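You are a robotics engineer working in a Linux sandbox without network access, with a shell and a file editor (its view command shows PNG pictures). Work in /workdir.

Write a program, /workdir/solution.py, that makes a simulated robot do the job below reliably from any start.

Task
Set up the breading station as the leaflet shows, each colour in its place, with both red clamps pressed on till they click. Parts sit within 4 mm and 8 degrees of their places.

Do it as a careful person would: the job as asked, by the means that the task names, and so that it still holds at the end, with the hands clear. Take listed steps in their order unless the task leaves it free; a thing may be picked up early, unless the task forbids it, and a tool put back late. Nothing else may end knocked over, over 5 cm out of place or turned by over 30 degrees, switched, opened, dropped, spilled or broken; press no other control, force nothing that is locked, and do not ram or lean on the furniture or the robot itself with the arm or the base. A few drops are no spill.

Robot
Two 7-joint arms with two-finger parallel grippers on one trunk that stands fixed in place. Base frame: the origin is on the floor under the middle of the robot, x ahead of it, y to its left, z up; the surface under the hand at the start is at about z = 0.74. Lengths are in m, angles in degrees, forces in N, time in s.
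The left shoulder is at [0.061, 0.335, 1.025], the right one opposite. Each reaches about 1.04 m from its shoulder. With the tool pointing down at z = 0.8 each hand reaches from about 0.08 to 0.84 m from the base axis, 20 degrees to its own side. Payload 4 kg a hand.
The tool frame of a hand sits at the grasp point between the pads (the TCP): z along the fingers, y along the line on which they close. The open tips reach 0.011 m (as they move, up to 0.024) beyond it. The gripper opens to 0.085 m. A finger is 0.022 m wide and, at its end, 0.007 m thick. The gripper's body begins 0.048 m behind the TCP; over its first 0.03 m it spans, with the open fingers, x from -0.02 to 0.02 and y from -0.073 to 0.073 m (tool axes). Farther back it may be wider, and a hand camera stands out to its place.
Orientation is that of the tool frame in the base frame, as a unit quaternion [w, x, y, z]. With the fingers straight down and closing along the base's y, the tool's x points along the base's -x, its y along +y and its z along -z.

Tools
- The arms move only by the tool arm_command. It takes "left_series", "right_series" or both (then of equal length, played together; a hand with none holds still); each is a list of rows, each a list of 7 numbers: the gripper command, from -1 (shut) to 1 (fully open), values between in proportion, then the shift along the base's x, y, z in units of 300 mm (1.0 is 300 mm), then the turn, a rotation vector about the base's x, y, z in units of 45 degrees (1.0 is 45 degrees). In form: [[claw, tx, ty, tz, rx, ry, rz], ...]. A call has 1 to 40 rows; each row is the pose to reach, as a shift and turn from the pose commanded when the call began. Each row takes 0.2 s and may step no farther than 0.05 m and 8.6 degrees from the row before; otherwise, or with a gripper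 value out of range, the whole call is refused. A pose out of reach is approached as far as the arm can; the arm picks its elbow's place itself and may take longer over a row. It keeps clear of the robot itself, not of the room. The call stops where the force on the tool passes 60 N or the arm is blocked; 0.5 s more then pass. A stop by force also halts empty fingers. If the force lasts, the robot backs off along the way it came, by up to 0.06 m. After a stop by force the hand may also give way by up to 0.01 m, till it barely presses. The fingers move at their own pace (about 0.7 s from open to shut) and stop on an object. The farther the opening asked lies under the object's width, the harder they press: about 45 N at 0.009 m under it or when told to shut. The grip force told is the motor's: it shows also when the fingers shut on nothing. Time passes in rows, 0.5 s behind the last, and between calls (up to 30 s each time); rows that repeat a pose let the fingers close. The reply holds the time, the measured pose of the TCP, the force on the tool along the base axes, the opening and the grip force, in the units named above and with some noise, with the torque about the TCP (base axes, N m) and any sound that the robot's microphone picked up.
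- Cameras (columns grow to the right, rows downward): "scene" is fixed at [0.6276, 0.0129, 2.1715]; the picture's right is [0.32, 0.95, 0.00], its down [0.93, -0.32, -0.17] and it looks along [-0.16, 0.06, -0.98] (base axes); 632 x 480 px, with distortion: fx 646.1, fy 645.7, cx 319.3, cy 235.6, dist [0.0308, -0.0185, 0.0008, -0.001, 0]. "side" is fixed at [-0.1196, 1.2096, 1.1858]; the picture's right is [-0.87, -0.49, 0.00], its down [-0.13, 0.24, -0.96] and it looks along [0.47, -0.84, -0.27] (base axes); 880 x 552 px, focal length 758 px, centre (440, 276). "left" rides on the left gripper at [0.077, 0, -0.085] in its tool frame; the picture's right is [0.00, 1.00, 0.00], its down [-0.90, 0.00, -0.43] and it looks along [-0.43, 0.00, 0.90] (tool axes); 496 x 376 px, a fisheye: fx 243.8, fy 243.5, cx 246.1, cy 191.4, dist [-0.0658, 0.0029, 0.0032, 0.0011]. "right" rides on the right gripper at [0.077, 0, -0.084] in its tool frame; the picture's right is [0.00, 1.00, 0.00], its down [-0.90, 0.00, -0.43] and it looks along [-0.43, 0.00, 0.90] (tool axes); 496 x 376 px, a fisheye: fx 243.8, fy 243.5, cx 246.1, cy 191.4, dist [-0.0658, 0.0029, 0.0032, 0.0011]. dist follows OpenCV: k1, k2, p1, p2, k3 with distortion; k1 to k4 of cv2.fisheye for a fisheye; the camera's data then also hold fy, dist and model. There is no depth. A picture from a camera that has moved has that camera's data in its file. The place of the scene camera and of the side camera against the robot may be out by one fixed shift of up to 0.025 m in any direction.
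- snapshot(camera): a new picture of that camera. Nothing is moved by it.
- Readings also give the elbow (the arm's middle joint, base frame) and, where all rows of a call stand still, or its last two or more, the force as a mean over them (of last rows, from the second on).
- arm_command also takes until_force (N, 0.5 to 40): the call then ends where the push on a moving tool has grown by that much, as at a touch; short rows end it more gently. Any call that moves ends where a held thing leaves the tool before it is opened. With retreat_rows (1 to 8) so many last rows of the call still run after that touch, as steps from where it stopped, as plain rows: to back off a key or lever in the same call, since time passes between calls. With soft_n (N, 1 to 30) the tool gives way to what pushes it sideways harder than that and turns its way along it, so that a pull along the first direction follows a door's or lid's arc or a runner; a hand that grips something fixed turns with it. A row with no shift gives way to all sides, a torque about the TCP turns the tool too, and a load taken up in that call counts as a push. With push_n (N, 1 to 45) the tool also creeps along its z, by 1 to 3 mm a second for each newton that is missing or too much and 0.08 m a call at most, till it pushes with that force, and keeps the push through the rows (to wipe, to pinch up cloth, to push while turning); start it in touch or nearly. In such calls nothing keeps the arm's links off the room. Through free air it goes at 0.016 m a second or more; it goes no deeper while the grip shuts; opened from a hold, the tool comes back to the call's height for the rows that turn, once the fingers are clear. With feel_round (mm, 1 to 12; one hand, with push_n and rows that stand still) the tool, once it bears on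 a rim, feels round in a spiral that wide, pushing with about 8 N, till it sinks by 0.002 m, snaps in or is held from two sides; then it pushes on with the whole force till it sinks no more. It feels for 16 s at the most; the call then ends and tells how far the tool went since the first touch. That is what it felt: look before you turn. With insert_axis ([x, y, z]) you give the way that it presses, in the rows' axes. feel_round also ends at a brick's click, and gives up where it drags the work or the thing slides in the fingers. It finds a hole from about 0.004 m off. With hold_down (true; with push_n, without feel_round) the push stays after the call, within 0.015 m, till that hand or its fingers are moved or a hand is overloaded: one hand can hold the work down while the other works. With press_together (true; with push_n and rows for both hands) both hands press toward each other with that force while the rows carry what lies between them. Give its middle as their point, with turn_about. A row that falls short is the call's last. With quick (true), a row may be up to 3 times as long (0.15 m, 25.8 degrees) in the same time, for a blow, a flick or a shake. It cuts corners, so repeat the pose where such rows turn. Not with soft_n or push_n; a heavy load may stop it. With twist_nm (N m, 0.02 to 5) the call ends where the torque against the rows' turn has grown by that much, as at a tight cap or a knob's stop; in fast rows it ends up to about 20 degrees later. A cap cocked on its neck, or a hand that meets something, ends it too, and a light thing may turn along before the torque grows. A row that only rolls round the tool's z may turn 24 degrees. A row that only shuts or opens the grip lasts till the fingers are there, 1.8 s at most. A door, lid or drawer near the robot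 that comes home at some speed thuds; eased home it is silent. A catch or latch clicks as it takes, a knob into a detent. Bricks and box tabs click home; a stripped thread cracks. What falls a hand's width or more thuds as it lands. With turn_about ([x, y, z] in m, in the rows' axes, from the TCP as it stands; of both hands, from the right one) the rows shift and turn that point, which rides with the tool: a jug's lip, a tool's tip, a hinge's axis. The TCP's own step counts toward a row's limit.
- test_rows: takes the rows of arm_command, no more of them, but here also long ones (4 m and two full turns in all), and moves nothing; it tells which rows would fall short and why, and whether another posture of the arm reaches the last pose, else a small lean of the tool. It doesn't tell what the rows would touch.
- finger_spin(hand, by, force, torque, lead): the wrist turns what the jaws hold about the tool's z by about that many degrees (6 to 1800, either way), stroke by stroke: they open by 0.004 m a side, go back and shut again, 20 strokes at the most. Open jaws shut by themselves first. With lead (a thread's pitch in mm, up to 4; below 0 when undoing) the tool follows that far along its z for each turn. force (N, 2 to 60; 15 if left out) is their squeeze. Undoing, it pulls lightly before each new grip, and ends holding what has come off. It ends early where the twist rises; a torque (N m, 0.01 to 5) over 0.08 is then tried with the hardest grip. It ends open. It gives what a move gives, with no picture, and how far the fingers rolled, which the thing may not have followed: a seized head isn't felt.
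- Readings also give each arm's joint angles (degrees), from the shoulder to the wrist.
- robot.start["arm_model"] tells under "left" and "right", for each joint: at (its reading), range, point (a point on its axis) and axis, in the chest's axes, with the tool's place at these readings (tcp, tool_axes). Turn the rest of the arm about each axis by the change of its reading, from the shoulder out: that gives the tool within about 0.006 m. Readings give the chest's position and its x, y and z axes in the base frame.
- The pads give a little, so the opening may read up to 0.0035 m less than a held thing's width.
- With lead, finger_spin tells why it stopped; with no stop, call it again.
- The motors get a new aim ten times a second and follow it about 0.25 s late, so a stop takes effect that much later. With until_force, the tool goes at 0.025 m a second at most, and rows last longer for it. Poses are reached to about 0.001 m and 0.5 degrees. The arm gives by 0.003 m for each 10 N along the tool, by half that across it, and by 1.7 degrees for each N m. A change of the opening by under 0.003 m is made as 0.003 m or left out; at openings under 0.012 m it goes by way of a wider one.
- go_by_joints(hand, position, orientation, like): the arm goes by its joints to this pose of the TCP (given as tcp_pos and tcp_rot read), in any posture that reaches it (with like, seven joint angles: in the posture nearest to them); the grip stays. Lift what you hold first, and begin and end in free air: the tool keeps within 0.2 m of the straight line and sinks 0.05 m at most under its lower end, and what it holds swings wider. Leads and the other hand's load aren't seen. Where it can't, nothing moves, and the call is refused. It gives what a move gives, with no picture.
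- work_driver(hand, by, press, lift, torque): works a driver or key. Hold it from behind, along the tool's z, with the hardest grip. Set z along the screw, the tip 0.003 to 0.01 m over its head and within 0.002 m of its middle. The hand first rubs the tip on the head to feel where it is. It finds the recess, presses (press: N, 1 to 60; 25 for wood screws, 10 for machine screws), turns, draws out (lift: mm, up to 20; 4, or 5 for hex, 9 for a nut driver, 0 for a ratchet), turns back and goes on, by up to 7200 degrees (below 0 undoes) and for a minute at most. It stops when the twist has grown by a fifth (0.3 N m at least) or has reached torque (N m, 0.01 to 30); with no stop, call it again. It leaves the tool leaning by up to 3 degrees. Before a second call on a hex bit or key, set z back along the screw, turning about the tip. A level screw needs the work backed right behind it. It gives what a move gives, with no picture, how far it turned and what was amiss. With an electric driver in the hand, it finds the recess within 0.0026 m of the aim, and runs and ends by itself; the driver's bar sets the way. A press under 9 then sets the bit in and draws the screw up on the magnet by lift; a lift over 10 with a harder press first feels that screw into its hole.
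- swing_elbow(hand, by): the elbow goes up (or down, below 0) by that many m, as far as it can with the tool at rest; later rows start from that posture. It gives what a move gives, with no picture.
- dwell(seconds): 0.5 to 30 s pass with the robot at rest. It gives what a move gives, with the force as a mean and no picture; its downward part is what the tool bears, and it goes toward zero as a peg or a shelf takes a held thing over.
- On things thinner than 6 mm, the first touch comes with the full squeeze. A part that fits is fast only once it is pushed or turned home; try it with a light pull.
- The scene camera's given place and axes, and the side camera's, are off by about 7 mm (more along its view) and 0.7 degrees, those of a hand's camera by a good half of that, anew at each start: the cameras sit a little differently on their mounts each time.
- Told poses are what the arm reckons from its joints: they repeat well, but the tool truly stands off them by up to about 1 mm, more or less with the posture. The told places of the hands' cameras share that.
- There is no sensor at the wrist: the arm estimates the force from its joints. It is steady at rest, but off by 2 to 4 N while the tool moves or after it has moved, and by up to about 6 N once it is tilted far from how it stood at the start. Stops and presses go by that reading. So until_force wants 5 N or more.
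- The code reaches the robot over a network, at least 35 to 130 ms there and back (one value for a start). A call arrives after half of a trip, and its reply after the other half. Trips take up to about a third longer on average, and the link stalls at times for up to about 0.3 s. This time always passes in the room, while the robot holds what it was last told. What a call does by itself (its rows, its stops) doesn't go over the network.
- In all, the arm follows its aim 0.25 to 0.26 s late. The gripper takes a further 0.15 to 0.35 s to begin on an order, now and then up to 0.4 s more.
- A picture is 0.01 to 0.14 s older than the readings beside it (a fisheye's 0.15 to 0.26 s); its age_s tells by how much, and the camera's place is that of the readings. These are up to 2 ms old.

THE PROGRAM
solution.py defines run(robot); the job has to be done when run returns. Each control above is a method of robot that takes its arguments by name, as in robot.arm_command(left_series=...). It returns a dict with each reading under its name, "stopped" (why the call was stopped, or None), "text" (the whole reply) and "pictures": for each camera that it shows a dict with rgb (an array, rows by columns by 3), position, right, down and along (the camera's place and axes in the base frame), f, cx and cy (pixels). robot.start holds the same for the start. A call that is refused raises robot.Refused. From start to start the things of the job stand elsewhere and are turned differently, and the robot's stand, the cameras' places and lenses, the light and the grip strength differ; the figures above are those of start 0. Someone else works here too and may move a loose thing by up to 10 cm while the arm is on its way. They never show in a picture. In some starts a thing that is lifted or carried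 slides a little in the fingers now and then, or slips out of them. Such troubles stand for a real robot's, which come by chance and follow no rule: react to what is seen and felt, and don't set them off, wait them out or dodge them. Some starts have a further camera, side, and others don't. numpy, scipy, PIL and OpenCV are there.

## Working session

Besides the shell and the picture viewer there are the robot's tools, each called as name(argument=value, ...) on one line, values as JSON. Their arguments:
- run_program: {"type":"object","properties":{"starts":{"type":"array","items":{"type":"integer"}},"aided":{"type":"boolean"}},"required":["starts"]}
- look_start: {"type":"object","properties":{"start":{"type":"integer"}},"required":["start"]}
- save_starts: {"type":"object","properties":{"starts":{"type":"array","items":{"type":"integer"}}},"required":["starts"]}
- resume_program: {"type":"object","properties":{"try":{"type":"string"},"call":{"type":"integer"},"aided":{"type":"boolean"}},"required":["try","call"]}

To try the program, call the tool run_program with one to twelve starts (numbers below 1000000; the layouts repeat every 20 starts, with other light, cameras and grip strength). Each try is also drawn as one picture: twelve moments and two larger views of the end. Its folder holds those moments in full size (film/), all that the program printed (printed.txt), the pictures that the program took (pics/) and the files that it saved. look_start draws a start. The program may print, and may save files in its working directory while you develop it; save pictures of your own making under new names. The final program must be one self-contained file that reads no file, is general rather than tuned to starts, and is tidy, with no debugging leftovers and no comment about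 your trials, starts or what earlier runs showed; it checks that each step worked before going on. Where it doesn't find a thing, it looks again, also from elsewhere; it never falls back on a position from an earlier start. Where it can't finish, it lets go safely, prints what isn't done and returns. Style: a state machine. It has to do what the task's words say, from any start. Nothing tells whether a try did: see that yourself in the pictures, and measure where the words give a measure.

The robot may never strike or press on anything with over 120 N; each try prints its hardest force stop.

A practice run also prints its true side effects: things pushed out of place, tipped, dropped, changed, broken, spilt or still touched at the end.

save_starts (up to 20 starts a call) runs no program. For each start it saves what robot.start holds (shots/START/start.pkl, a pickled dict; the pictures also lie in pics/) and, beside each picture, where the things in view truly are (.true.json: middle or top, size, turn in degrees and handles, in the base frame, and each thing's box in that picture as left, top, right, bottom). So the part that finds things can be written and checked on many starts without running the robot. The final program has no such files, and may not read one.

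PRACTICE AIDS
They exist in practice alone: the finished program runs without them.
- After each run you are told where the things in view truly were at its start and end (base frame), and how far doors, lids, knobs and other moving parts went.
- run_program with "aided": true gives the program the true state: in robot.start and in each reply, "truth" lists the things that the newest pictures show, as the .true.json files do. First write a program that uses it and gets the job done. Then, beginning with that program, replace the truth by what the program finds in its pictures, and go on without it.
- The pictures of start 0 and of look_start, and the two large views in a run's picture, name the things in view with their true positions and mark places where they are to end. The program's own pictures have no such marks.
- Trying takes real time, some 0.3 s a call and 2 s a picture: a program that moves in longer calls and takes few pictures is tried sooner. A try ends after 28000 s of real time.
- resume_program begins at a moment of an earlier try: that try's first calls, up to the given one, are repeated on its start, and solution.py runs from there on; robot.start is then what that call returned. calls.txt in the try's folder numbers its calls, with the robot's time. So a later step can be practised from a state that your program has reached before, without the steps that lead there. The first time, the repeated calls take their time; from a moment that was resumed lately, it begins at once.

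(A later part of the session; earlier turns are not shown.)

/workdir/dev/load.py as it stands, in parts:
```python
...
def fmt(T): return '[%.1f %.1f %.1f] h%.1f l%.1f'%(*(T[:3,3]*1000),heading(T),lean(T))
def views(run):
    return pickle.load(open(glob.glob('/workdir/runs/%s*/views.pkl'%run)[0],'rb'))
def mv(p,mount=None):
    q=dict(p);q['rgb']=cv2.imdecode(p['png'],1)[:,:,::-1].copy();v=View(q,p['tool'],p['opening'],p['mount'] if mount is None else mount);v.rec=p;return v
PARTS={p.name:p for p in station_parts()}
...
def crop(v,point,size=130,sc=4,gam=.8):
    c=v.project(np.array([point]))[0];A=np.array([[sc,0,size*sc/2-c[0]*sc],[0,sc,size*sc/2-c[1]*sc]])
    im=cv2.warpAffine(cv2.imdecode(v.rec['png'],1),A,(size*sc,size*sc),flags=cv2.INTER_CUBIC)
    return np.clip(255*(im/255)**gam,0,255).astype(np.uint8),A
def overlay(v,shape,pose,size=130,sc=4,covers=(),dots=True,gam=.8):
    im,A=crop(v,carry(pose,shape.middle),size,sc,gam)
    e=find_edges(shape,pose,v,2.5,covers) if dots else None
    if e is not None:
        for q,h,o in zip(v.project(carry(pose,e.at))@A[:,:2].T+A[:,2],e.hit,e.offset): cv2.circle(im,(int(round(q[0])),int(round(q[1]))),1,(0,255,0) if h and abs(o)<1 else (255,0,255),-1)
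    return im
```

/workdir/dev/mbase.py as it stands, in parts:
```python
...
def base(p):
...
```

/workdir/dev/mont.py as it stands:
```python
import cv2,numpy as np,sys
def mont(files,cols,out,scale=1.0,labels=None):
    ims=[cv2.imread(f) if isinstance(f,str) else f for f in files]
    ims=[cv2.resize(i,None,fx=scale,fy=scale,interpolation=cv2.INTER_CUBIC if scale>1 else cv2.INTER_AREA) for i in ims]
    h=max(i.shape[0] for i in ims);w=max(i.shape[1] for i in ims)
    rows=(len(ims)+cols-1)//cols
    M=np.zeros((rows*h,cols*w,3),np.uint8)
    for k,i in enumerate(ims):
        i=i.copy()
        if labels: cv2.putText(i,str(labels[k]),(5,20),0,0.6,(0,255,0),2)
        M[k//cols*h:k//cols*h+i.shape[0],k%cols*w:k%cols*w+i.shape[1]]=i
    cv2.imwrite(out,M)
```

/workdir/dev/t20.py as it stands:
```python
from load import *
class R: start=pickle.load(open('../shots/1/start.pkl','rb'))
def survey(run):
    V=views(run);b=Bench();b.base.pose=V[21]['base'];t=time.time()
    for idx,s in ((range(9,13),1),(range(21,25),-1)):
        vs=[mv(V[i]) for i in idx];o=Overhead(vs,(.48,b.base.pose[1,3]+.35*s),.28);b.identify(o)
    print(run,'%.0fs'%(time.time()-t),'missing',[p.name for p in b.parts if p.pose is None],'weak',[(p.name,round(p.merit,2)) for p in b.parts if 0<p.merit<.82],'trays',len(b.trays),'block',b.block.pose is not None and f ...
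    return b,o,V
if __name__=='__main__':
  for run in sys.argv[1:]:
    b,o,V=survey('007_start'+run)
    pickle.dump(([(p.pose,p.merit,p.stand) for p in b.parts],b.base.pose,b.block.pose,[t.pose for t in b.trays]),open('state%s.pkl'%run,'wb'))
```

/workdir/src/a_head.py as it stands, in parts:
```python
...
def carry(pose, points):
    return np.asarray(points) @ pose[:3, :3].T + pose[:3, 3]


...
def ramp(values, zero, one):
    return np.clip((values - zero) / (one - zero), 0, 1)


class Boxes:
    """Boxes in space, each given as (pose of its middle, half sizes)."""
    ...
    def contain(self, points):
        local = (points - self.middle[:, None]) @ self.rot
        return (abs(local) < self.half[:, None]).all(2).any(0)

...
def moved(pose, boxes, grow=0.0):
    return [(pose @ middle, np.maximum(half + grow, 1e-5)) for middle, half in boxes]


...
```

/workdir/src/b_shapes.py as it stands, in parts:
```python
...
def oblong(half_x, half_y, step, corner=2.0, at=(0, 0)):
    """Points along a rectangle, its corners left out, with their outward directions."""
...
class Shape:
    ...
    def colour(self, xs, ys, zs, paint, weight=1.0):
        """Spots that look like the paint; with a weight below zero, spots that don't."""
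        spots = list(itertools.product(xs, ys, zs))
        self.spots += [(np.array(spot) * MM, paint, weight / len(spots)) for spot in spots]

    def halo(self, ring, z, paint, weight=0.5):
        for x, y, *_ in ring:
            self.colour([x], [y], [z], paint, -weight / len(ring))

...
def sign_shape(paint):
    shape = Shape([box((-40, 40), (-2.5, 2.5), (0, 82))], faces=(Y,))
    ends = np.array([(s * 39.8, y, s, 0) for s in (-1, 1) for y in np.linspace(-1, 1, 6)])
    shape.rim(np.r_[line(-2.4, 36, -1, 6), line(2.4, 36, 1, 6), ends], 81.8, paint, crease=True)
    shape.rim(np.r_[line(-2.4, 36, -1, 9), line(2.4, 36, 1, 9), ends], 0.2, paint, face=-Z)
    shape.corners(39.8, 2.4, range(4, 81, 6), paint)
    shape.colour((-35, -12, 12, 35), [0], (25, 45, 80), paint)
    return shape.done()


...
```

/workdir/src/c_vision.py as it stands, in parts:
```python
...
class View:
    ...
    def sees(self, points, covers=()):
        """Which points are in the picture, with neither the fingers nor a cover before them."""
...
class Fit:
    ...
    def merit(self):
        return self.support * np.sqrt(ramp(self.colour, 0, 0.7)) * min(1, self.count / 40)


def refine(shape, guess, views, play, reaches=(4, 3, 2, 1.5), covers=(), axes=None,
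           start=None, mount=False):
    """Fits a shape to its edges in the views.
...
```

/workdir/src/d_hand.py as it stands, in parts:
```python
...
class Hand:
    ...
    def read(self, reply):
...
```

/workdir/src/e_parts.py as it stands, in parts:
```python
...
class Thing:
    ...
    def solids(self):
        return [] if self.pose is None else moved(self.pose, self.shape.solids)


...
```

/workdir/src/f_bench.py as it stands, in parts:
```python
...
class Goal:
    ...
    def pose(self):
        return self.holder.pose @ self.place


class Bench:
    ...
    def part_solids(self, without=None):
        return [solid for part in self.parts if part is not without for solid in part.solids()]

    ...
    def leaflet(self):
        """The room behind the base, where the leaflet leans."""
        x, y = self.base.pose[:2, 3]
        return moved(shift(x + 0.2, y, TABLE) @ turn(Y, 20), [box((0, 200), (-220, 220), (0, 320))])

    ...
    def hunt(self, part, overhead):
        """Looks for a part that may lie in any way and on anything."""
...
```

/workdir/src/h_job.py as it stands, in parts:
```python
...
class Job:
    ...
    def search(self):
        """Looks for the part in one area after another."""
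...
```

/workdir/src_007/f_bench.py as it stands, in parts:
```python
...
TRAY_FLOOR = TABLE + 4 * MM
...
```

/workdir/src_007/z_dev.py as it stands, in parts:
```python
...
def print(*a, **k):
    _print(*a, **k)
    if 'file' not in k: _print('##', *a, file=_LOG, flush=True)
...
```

```bash
cd /workdir/dev && cat > t21.py <<'E'
from t20 import *
b,o,V=survey('007_start205')
for p in b.parts:
    if p.pose is not None:
        f=refine(p.shape,p.pose,o.views if p.pose[1,3]<0 else [mv(V[i]) for i in range(9,13)],[1]*6,covers=b.solids(p));print(p.name,fmt(p.pose),'%.2f %d %.2f'%(f.support,f.count,f.colour))
p=[p for p in b.parts if p.name=='white sign'][0]
others=Boxes(b.part_solids(p)+b.leaflet())
for s,g in o.search(p.shape,np.eye(4),TRAY_FLOOR,60):
    ov=others.contain(carry(g,p.shape.core)).mean()
    f=refine(p.shape,g,o.views,(10,10,3,3,3,20),(4,3,2,1.5),b.solids(p)+moved(g,p.rack));print('  %.2f ov %.2f'%(s,ov),fmt(g),'->',fmt(f.pose),'%.2f %d %.2f %.2f'%(f.support,f.count,f.colour,f.merit))
mont([crop(v,(.505,-.393,.79),190,2)[0] for v in o.views],4,'../view/a.png')
E
python t21.py; cat > t22.py <<'E'
from t20 import *
b,o,V=survey('007_start213')
p=b.parts[-1];t=time.time();b.hunt(p,o);print(fmt(p.pose),p.merit,time.time()-t)
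pickle.dump(([(p.pose,p.merit,p.stand) for p in b.parts],b.base.pose,b.block.pose,[t.pose for t in b.trays]),open('state213.pkl','wb'))
mont([overlay(v,p.shape,p.pose,150,3,b.solids(p)) for v in o.views],4,'../view/b.png')
E
python t22.py
```

```text
007_start205 20s missing ['blue pan', 'white sign'] weak [('yellow sign', np.float64(0.8)), ('blue shaker', np.float64(0.74)), ('black shaker', np.float64(0.72)), ('purple shaker', np.float64(0.75))] trays 2 block [384.0 -394.0 744.3] h90.1 l0.0
white pan [417.0 391.7 743.3] h177.2 l0.9 0.85 455 0.87
yellow pan [530.7 386.2 743.8] h177.2 l0.2 0.93 443 0.75
grid [304.3 -300.9 743.5] h90.6 l0.4 0.99 802 0.99
grid [533.5 -279.9 743.3] h-0.0 l0.2 0.99 1101 0.81
grid [419.5 -279.9 743.5] h-0.1 l0.2 0.99 991 0.93
clamp [276.5 -394.0 743.5] h90.1 l0.3 0.99 117 0.97
clamp [333.4 -371.1 743.3] h168.3 l1.6 0.98 101 0.96
blue sign [560.3 -393.6 743.3] h90.5 l0.7 0.94 170 0.71
yellow sign [447.3 -395.1 744.5] h89.9 l1.8 0.93 217 0.52
blue shaker [297.8 281.3 744.8] h-7.5 l0.5 0.74 306 0.99
black shaker [524.4 271.1 744.4] h-5.4 l0.4 0.82 309 0.55
purple shaker [411.1 276.8 745.1] h-5.6 l0.1 0.75 293 0.90
green spoon [384.2 -421.2 744.4] h-90.4 l0.3 0.88 188 0.86
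orange spoon [384.3 -367.0 744.0] h-89.3 l3.3 0.81 213 0.93
  1.27 ov 0.00 [506.2 -609.2 744.0] h7.5 l0.0 -> [503.4 -607.6 744.4] h8.1 l3.2 0.39 86 0.98 0.39
  1.24 ov 0.00 [668.8 -264.2 744.0] h173.3 l0.0 -> [671.5 -267.2 743.3] h173.9 l3.9 0.31 168 0.90 0.31
  1.24 ov 0.00 [713.7 -269.2 744.0] h173.3 l0.0 -> [712.7 -268.5 745.6] h175.9 l0.4 0.37 147 0.90 0.37
  1.24 ov 0.00 [506.2 -619.2 744.0] h0.0 l0.0 -> [501.3 -617.9 744.7] h-2.2 l4.9 0.36 83 0.91 0.36
  1.21 ov 0.00 [726.3 -264.2 744.0] h173.3 l0.0 -> [727.8 -263.2 747.5] h173.9 l1.3 0.47 139 0.88 0.47
  1.21 ov 0.08 [363.8 -279.2 744.0] h173.3 l0.0 -> [360.8 -277.7 744.8] h175.3 l3.6 0.45 146 0.89 0.45
  1.20 ov 0.08 [343.8 -279.2 744.0] h0.0 l0.0 -> [347.6 -278.7 746.8] h-0.1 l3.7 0.63 143 0.88 0.63
  1.18 ov 0.00 [483.8 -294.2 744.0] h82.9 l0.0 -> [486.7 -295.3 745.2] h82.8 l2.0 0.43 236 0.85 0.43
  1.18 ov 0.00 [491.2 -294.2 744.0] h90.4 l0.0 -> [491.5 -296.3 742.6] h87.7 l2.8 0.43 232 0.90 0.43
  1.16 ov 0.00 [693.8 -266.7 744.0] h173.3 l0.0 -> [697.2 -266.0 744.0] h173.9 l2.3 0.35 152 0.93 0.35
  1.15 ov 0.00 [503.7 -394.2 744.0] h90.4 l0.0 -> [505.4 -393.7 744.3] h89.8 l0.6 0.90 216 0.53 0.78
  1.15 ov 0.00 [336.2 -249.2 744.0] h0.0 l0.0 -> [334.9 -242.9 742.4] h1.7 l3.8 0.55 138 0.79 0.55
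  1.14 ov 0.00 [368.8 -604.2 744.0] h158.2 l0.0 -> [368.5 -601.8 742.8] h158.9 l0.6 0.18 85 0.98 0.18
  1.13 ov 0.00 [481.2 -619.2 744.0] h7.5 l0.0 -> [481.0 -617.3 745.1] h10.4 l1.0 0.29 89 0.96 0.29
  1.13 ov 0.00 [491.2 -601.7 744.0] h7.5 l0.0 -> [487.5 -600.6 742.0] h14.7 l3.2 0.25 106 0.92 0.25
  1.13 ov 0.00 [463.8 -291.7 744.0] h90.4 l0.0 -> [462.1 -293.5 746.8] h91.1 l0.5 0.59 220 0.87 0.59
  1.12 ov 0.00 [581.2 -271.7 744.0] h82.9 l0.0 -> [584.3 -277.0 744.4] h80.8 l3.8 0.38 196 0.66 0.37
  1.12 ov 0.00 [493.7 -611.7 744.0] h22.6 l0.0 -> [495.1 -610.8 742.0] h23.4 l2.2 0.34 88 0.95 0.34
  1.12 ov 0.08 [441.2 -256.7 744.0] h0.0 l0.0 -> [440.5 -258.6 744.4] h0.2 l0.8 0.49 192 0.85 0.49
  1.12 ov 0.04 [366.2 -336.7 744.0] h0.0 l0.0 -> [365.5 -336.1 742.5] h0.6 l0.7 0.52 178 0.81 0.52
  1.12 ov 0.05 [526.2 -331.7 744.0] h0.0 l0.0 -> [523.7 -335.0 741.6] h0.3 l3.5 0.61 209 0.81 0.61
  1.12 ov 0.00 [651.2 -264.2 744.0] h15.1 l0.0 -> [650.5 -264.7 744.4] h15.2 l1.9 0.46 176 0.74 0.46
  1.12 ov 0.11 [503.7 -294.2 744.0] h90.4 l0.0 -> [502.3 -291.8 745.4] h91.8 l2.2 0.48 236 0.86 0.48
  1.11 ov 0.00 [383.8 -606.7 744.0] h150.7 l0.0 -> [384.4 -604.8 740.7] h152.5 l2.1 0.19 108 0.95 0.19
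  1.11 ov 0.00 [426.2 -606.7 744.0] h150.7 l0.0 -> [427.2 -606.4 745.5] h153.5 l1.6 0.25 103 0.99 0.25
  1.10 ov 0.00 [436.2 -599.2 744.0] h165.8 l0.0 -> [441.0 -601.1 745.9] h169.6 l2.9 0.26 106 0.99 0.26
  1.10 ov 0.11 [538.8 -251.7 744.0] h0.0 l0.0 -> [537.1 -251.0 743.0] h0.3 l2.0 0.42 232 0.73 0.42
  1.10 ov 0.00 [483.8 -604.2 744.0] h165.8 l0.0 -> [482.9 -604.9 744.6] h170.9 l0.7 0.24 104 0.99 0.24
  1.09 ov 0.11 [568.8 -284.2 744.0] h82.9 l0.0 -> [570.9 -281.4 740.7] h84.5 l3.4 0.41 206 0.78 0.41
  1.09 ov 0.66 [703.8 -184.2 744.0] h82.9 l0.0 -> [704.9 -184.7 743.7] h84.0 l1.8 0.40 100 0.48 0.33
  1.09 ov 0.12 [561.2 -289.2 744.0] h90.4 l0.0 -> [562.0 -290.5 744.2] h90.0 l3.6 0.43 214 0.86 0.43
  1.09 ov 0.00 [463.8 -619.2 744.0] h173.3 l0.0 -> [460.4 -619.2 745.2] h164.2 l1.6 0.25 87 0.95 0.25
  1.09 ov 0.12 [401.2 -291.7 744.0] h90.4 l0.0 -> [397.3 -292.3 741.5] h90.2 l3.3 0.55 180 0.90 0.55
  1.09 ov 0.00 [453.8 -616.7 744.0] h165.8 l0.0 -> [457.8 -619.1 743.3] h161.2 l1.2 0.30 92 0.95 0.30
  1.08 ov 0.00 [446.2 -614.2 744.0] h158.2 l0.0 -> [443.3 -612.0 742.9] h160.1 l0.7 0.20 94 0.95 0.20
  1.08 ov 0.10 [526.2 -259.2 744.0] h0.0 l0.0 -> [525.2 -260.4 742.1] h0.3 l2.5 0.48 232 0.90 0.48
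  1.08 ov 0.07 [453.8 -251.7 744.0] h7.5 l0.0 -> [451.8 -251.3 747.1] h7.7 l2.5 0.38 202 0.68 0.38
  1.07 ov 0.03 [361.2 -251.7 744.0] h173.3 l0.0 -> [358.8 -255.3 740.3] h175.9 l6.0 0.42 143 0.79 0.42
  1.07 ov 0.00 [583.8 -281.7 744.0] h82.9 l0.0 -> [584.7 -281.4 739.5] h82.2 l1.0 0.30 190 0.67 0.29
  1.07 ov 0.00 [336.2 -596.7 744.0] h7.5 l0.0 -> [336.1 -599.0 746.5] h11.6 l0.4 0.21 83 0.98 0.21
  1.06 ov 0.00 [396.2 -614.2 744.0] h158.2 l0.0 -> [395.8 -611.8 745.1] h146.3 l1.8 0.21 92 0.99 0.21
  1.06 ov 0.00 [458.8 -606.7 744.0] h173.3 l0.0 -> [460.6 -609.2 743.4] h176.0 l1.1 0.23 97 0.99 0.23
  1.06 ov 0.12 [421.2 -256.7 744.0] h0.0 l0.0 -> [419.5 -253.9 743.7] h-0.2 l2.4 0.49 181 0.77 0.49
  1.05 ov 0.00 [416.2 -619.2 744.0] h165.8 l0.0 -> [417.1 -621.7 744.2] h179.2 l2.0 0.31 59 0.99 0.31
  1.05 ov 0.08 [368.8 -314.2 744.0] h0.0 l0.0 -> [365.5 -314.9 744.2] h1.4 l3.0 0.56 176 0.84 0.56
  1.05 ov 0.00 [731.2 -234.2 744.0] h158.2 l0.0 -> [731.1 -229.4 745.9] h159.3 l3.8 0.26 129 0.85 0.26
  1.05 ov 0.00 [468.8 -606.7 744.0] h173.3 l0.0 -> [470.7 -608.0 744.6] h172.8 l0.5 0.24 93 0.98 0.24
  1.05 ov 0.00 [468.8 -599.2 744.0] h15.1 l0.0 -> [467.3 -600.3 744.1] h11.6 l0.7 0.11 108 0.92 0.11
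  1.05 ov 0.21 [693.8 -221.7 744.0] h82.9 l0.0 -> [693.6 -223.8 744.3] h85.3 l2.1 0.52 165 0.60 0.48
  1.05 ov 0.11 [548.8 -294.2 744.0] h82.9 l0.0 -> [547.5 -292.6 743.1] h81.7 l0.7 0.54 218 0.83 0.54
  1.04 ov 0.47 [736.3 -221.7 744.0] h82.9 l0.0 -> [726.5 -223.2 751.6] h76.1 l1.3 0.48 148 0.84 0.48
  1.04 ov 0.62 [738.8 -209.2 744.0] h67.8 l0.0 -> [735.3 -208.7 743.2] h68.1 l1.5 0.29 95 0.86 0.29
  1.03 ov 0.07 [481.2 -249.2 744.0] h165.8 l0.0 -> [481.3 -249.8 744.4] h167.6 l0.4 0.42 208 0.74 0.42
  1.03 ov 0.00 [418.7 -591.7 744.0] h0.0 l0.0 -> [420.9 -595.3 741.4] h3.3 l0.6 0.17 138 0.99 0.17
  1.03 ov 0.08 [341.2 -314.2 744.0] h0.0 l0.0 -> [340.1 -314.0 746.2] h1.6 l1.4 0.56 185 0.75 0.56
  1.03 ov 0.00 [491.2 -271.7 744.0] h90.4 l0.0 -> [494.8 -274.3 741.3] h87.8 l3.5 0.40 232 0.87 0.40
  1.03 ov 0.12 [518.8 -289.2 744.0] h82.9 l0.0 -> [520.6 -286.4 744.7] h84.5 l0.4 0.44 232 0.85 0.44
  1.03 ov 0.10 [428.7 -256.7 744.0] h0.0 l0.0 -> [425.8 -254.3 743.2] h0.7 l3.0 0.40 184 0.76 0.40
  1.02 ov 0.00 [451.2 -626.7 744.0] h0.0 l0.0 -> [449.5 -622.8 745.1] h0.6 l1.0 0.24 72 0.95 0.24
  1.02 ov 0.00 [403.8 -611.7 744.0] h143.2 l0.0 -> [404.3 -608.8 744.6] h142.7 l1.5 0.26 99 0.95 0.26
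007_start213 20s missing ['orange spoon'] weak [('black shaker', np.float64(0.7))] trays 2 block [385.4 -242.6 744.3] h90.3 l0.0
[411.9 -218.1 758.7] h-160.8 l89.5 0.8204944534994028 4.987574100494385
```

View /workdir/view/a.png

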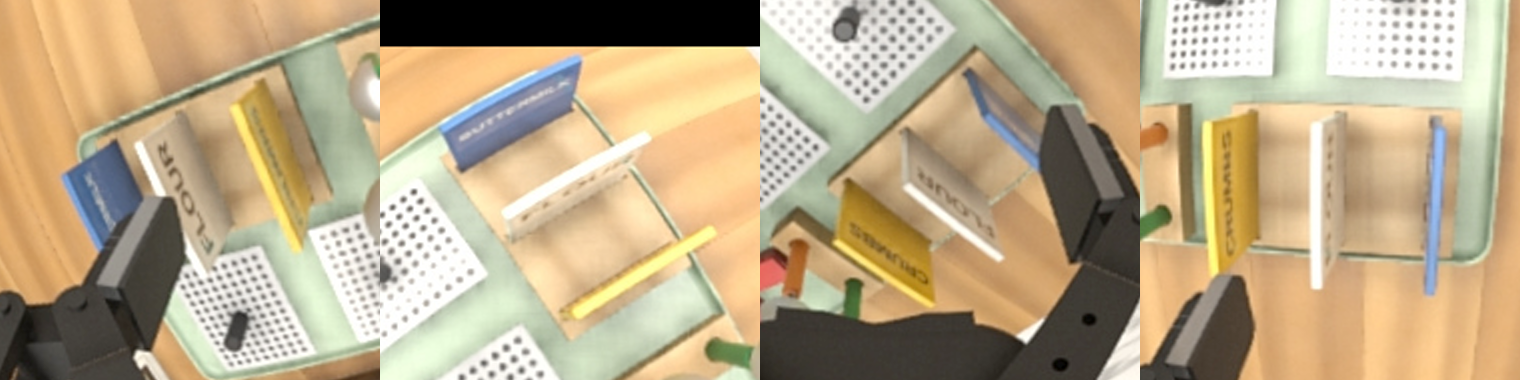

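View /workdir/view/b.png

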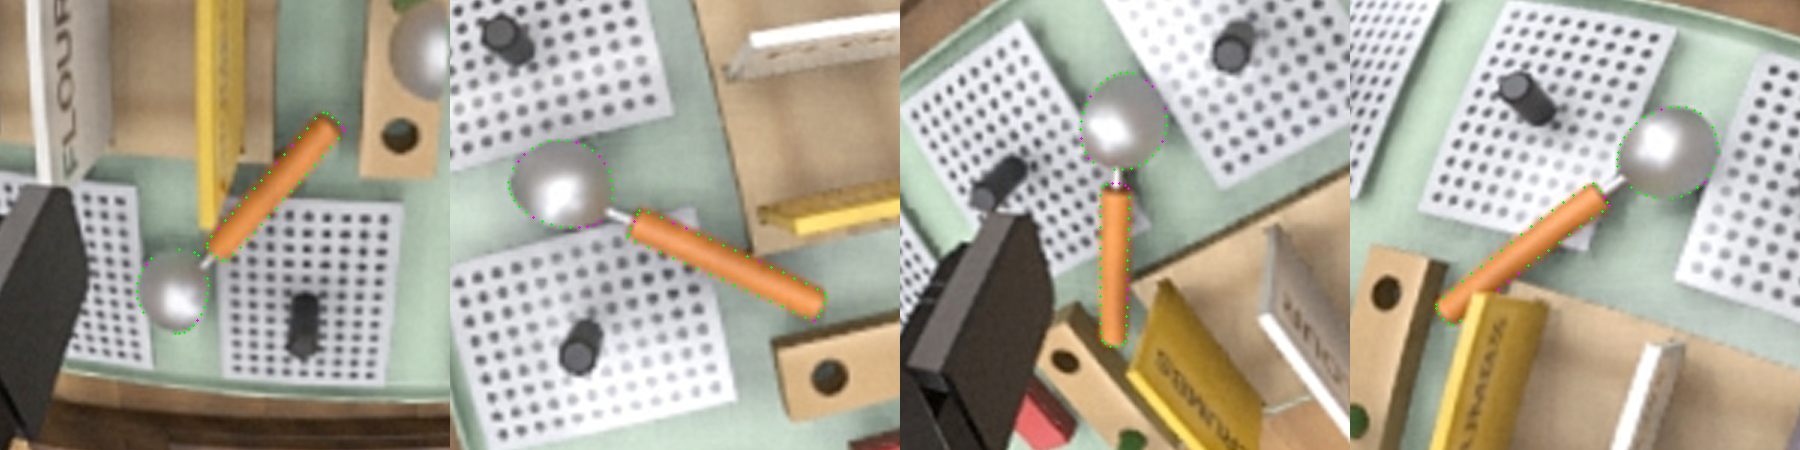

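```bash
cd /workdir && python - <<'E'
p='src/b_shapes.py'; s=open(p).read()
s=s.replace('''    shape.colour((-35, -12, 12, 35), [0], (25, 45, 80), paint)
''','''    shape.colour((-35, -12, 12, 35), [0], (25, 45, 80), paint)
    shape.halo(oblong(50, 16, 12), 80, paint, 0.7)
''')
open(p,'w').write(s)
p='src/c_vision.py'; s=open(p).read()
s=s.replace('ramp(self.colour, 0, 0.7)','ramp(self.colour, 0, 0.6)')
open(p,'w').write(s)
E
cd dev && cat > t23.py <<'E'
from load import *
ims=[]
for run in ('007_start205','007_start207'):
    V=views(run);vs=[mv(V[i]) for i in range(9,13)];P=V[24]['poses']
    for n in ('blue shaker','black shaker'):
        sh=PARTS[n].shape;cov=[s for k,T in P.items() if T is not None and k!=n and k in PARTS for s in moved(T,PARTS[k].shape.solids)]
        f=refine(sh,P[n],vs,[2]*6,covers=cov);print(n,f.support,f.colour)
        ims+=[overlay(v,sh,f.pose,100,4,cov) for v in vs]
mont(ims,4,'../view/a.png')
E
python t23.py
```

```text
blue shaker 0.7297925169268328 0.99180335
black shaker 0.8294197646256712 0.54020905
blue shaker 0.7263840649272808 0.88263464
black shaker 0.9085992750142304 0.94596046
```

View /workdir/view/a.png

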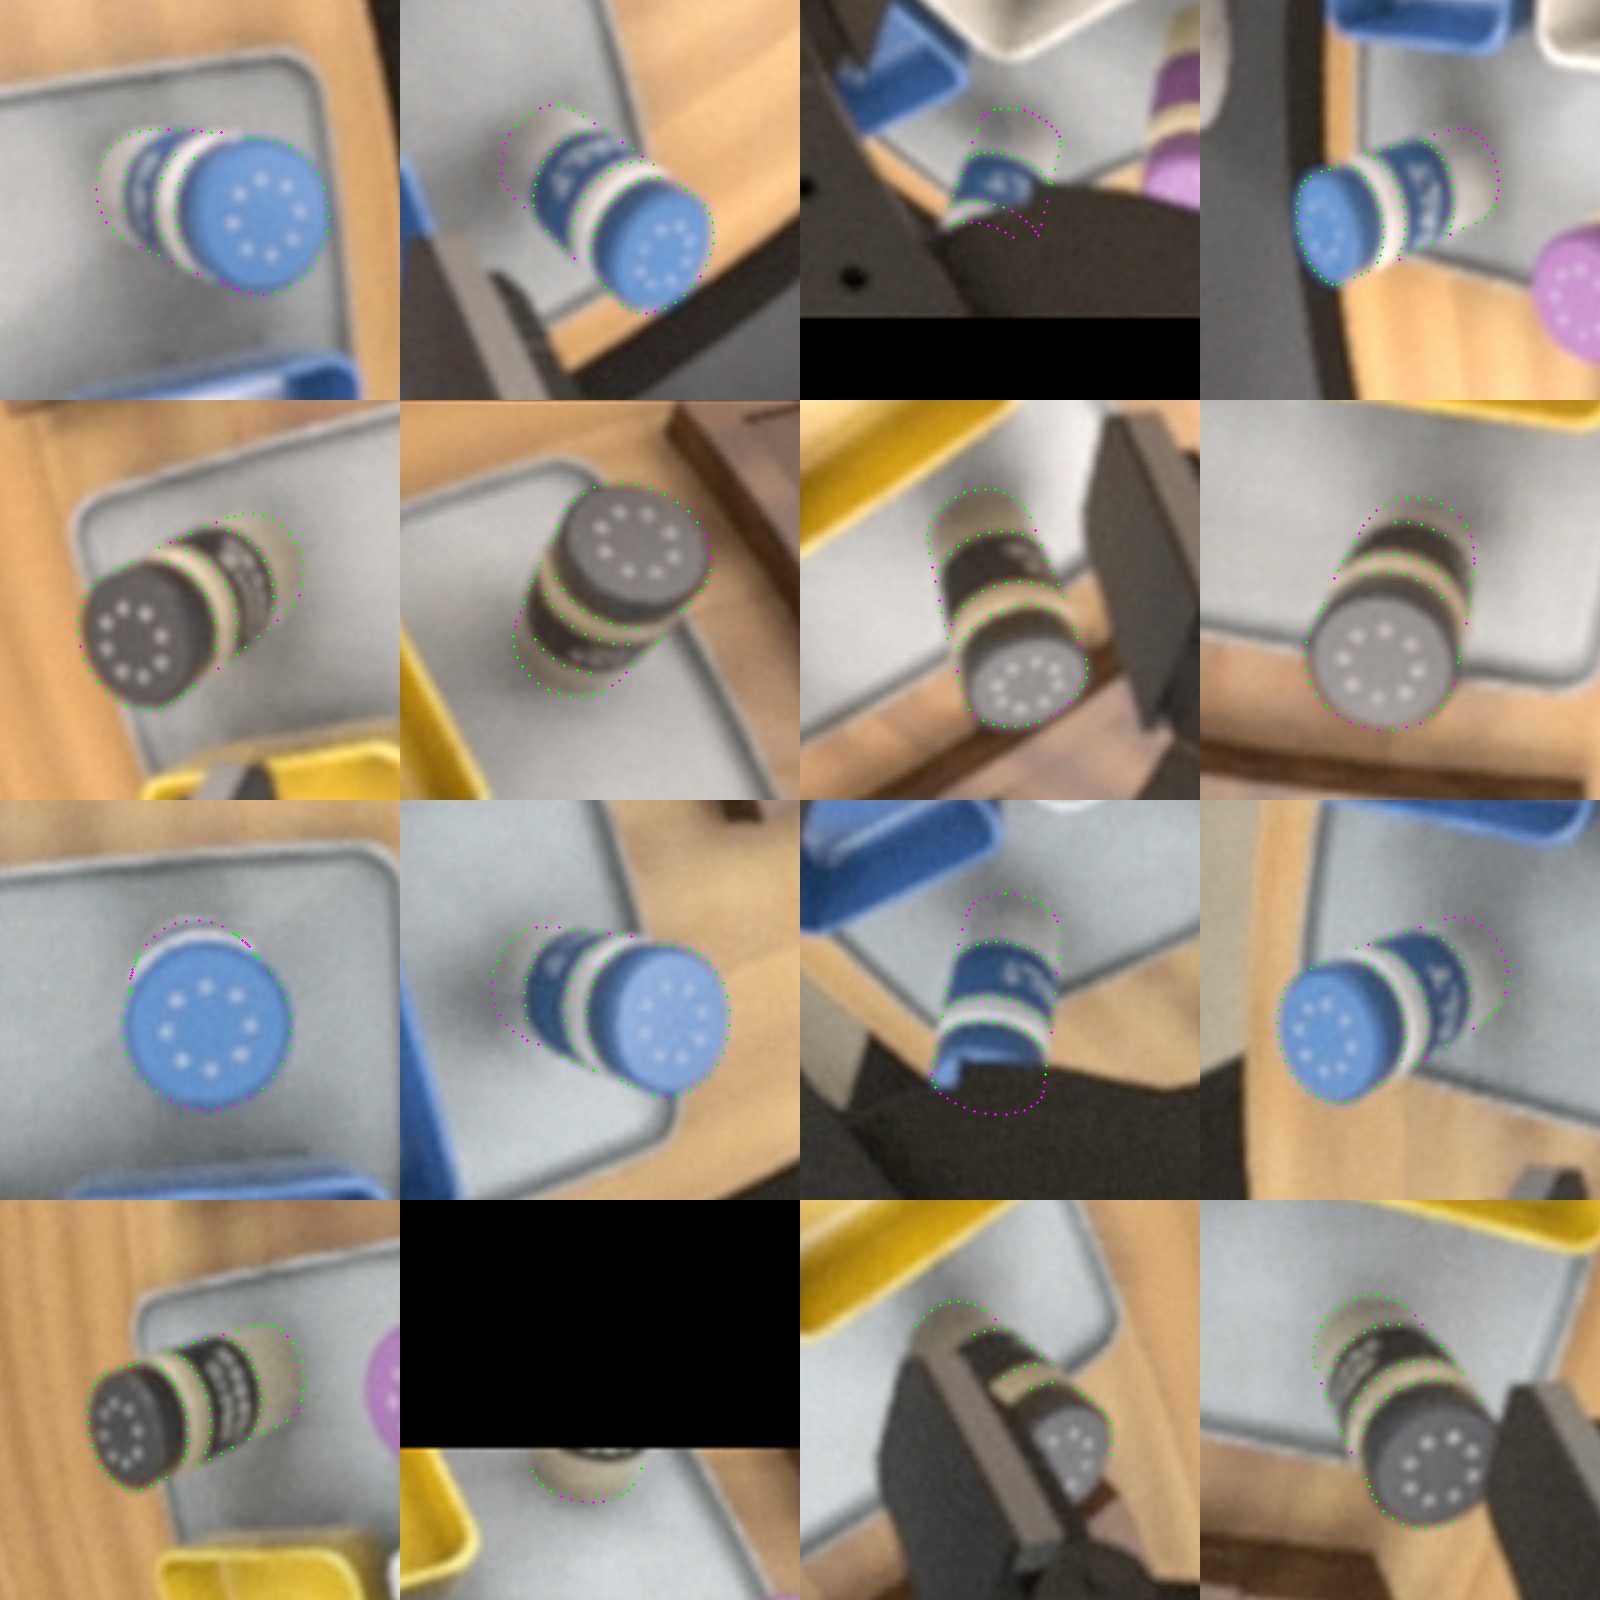

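```bash
cd /workdir/dev && cat > t24.py <<'E'
from load import *
def mask(v):
    # unproject pixel grid to points at 0.3 m
    u,w=np.meshgrid(np.arange(0,496,2.),np.arange(0,376,2.));d=(np.stack([u,w],-1)-v.centre)/v.focal;r=np.linalg.norm(d,axis=2)
    th=np.linspace(0,1.6,500);ang=np.interp(r,th*np.polyval([*v.bend[::-1],1],th**2),th)
    P=np.concatenate([d/(r[...,None]+1e-9)*np.sin(ang)[...,None],np.cos(ang)[...,None]],-1)*.3
    m=v.sees(carry(v.camera,P.reshape(-1,3))).reshape(u.shape).astype(np.uint8)
    im=cv2.resize(np.clip(255*(v.image[:,:,::-1]/255)**.6,0,255).astype(np.uint8),None,fx=1.5,fy=1.5)
    cs,_=cv2.findContours(cv2.resize(m,None,fx=3,fy=3,interpolation=0),cv2.RETR_LIST,1);cv2.drawContours(im,cs,-1,(0,255,0),1);return im
V=views('007_start207');idx=[11,23]+[i for i,p in enumerate(V) if p['state']=='grasp'][:2]
mont([mask(mv(V[i])) for i in idx],2,'../view/a.png')
E
python t24.py; ls ../view ../pics | head -40; cat ../start0/pics/000_scene.json | head -30; python -c "
import json;d=json.load(open('/workdir/shots/1/pics/'+__import__('os').listdir('/workdir/shots/1/pics')[0])) if 0 else 0" ; ls ../shots/1 ../shots/1/pics 2>/dev/null
```

```text
../pics:

../view:
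a.png
b.png
leaf0.png
scenes0.png
scenes1.png
scenes2.png
scenes3.png
{"position": [0.6276, 0.0129, 2.1715], "right": [0.3216, 0.9469, 0.0], "down": [0.9326, -0.3167, -0.1733], "along": [-0.1641, 0.0557, -0.9849], "f": 646.1, "cx": 319.3, "cy": 235.6, "fy": 645.7, "dist": [0.0308, -0.0185, 0.0008, -0.001, 0], "model": "radial", "age_s": 0.091}../shots/1:
pics
start.pkl

../shots/1/pics:
000_left.json
000_left.png
000_left.true.json
000_right.json
000_right.png
000_right.true.json
000_scene.json
000_scene.png
000_scene.true.json
000_side.json
000_side.png
000_side.true.json
```

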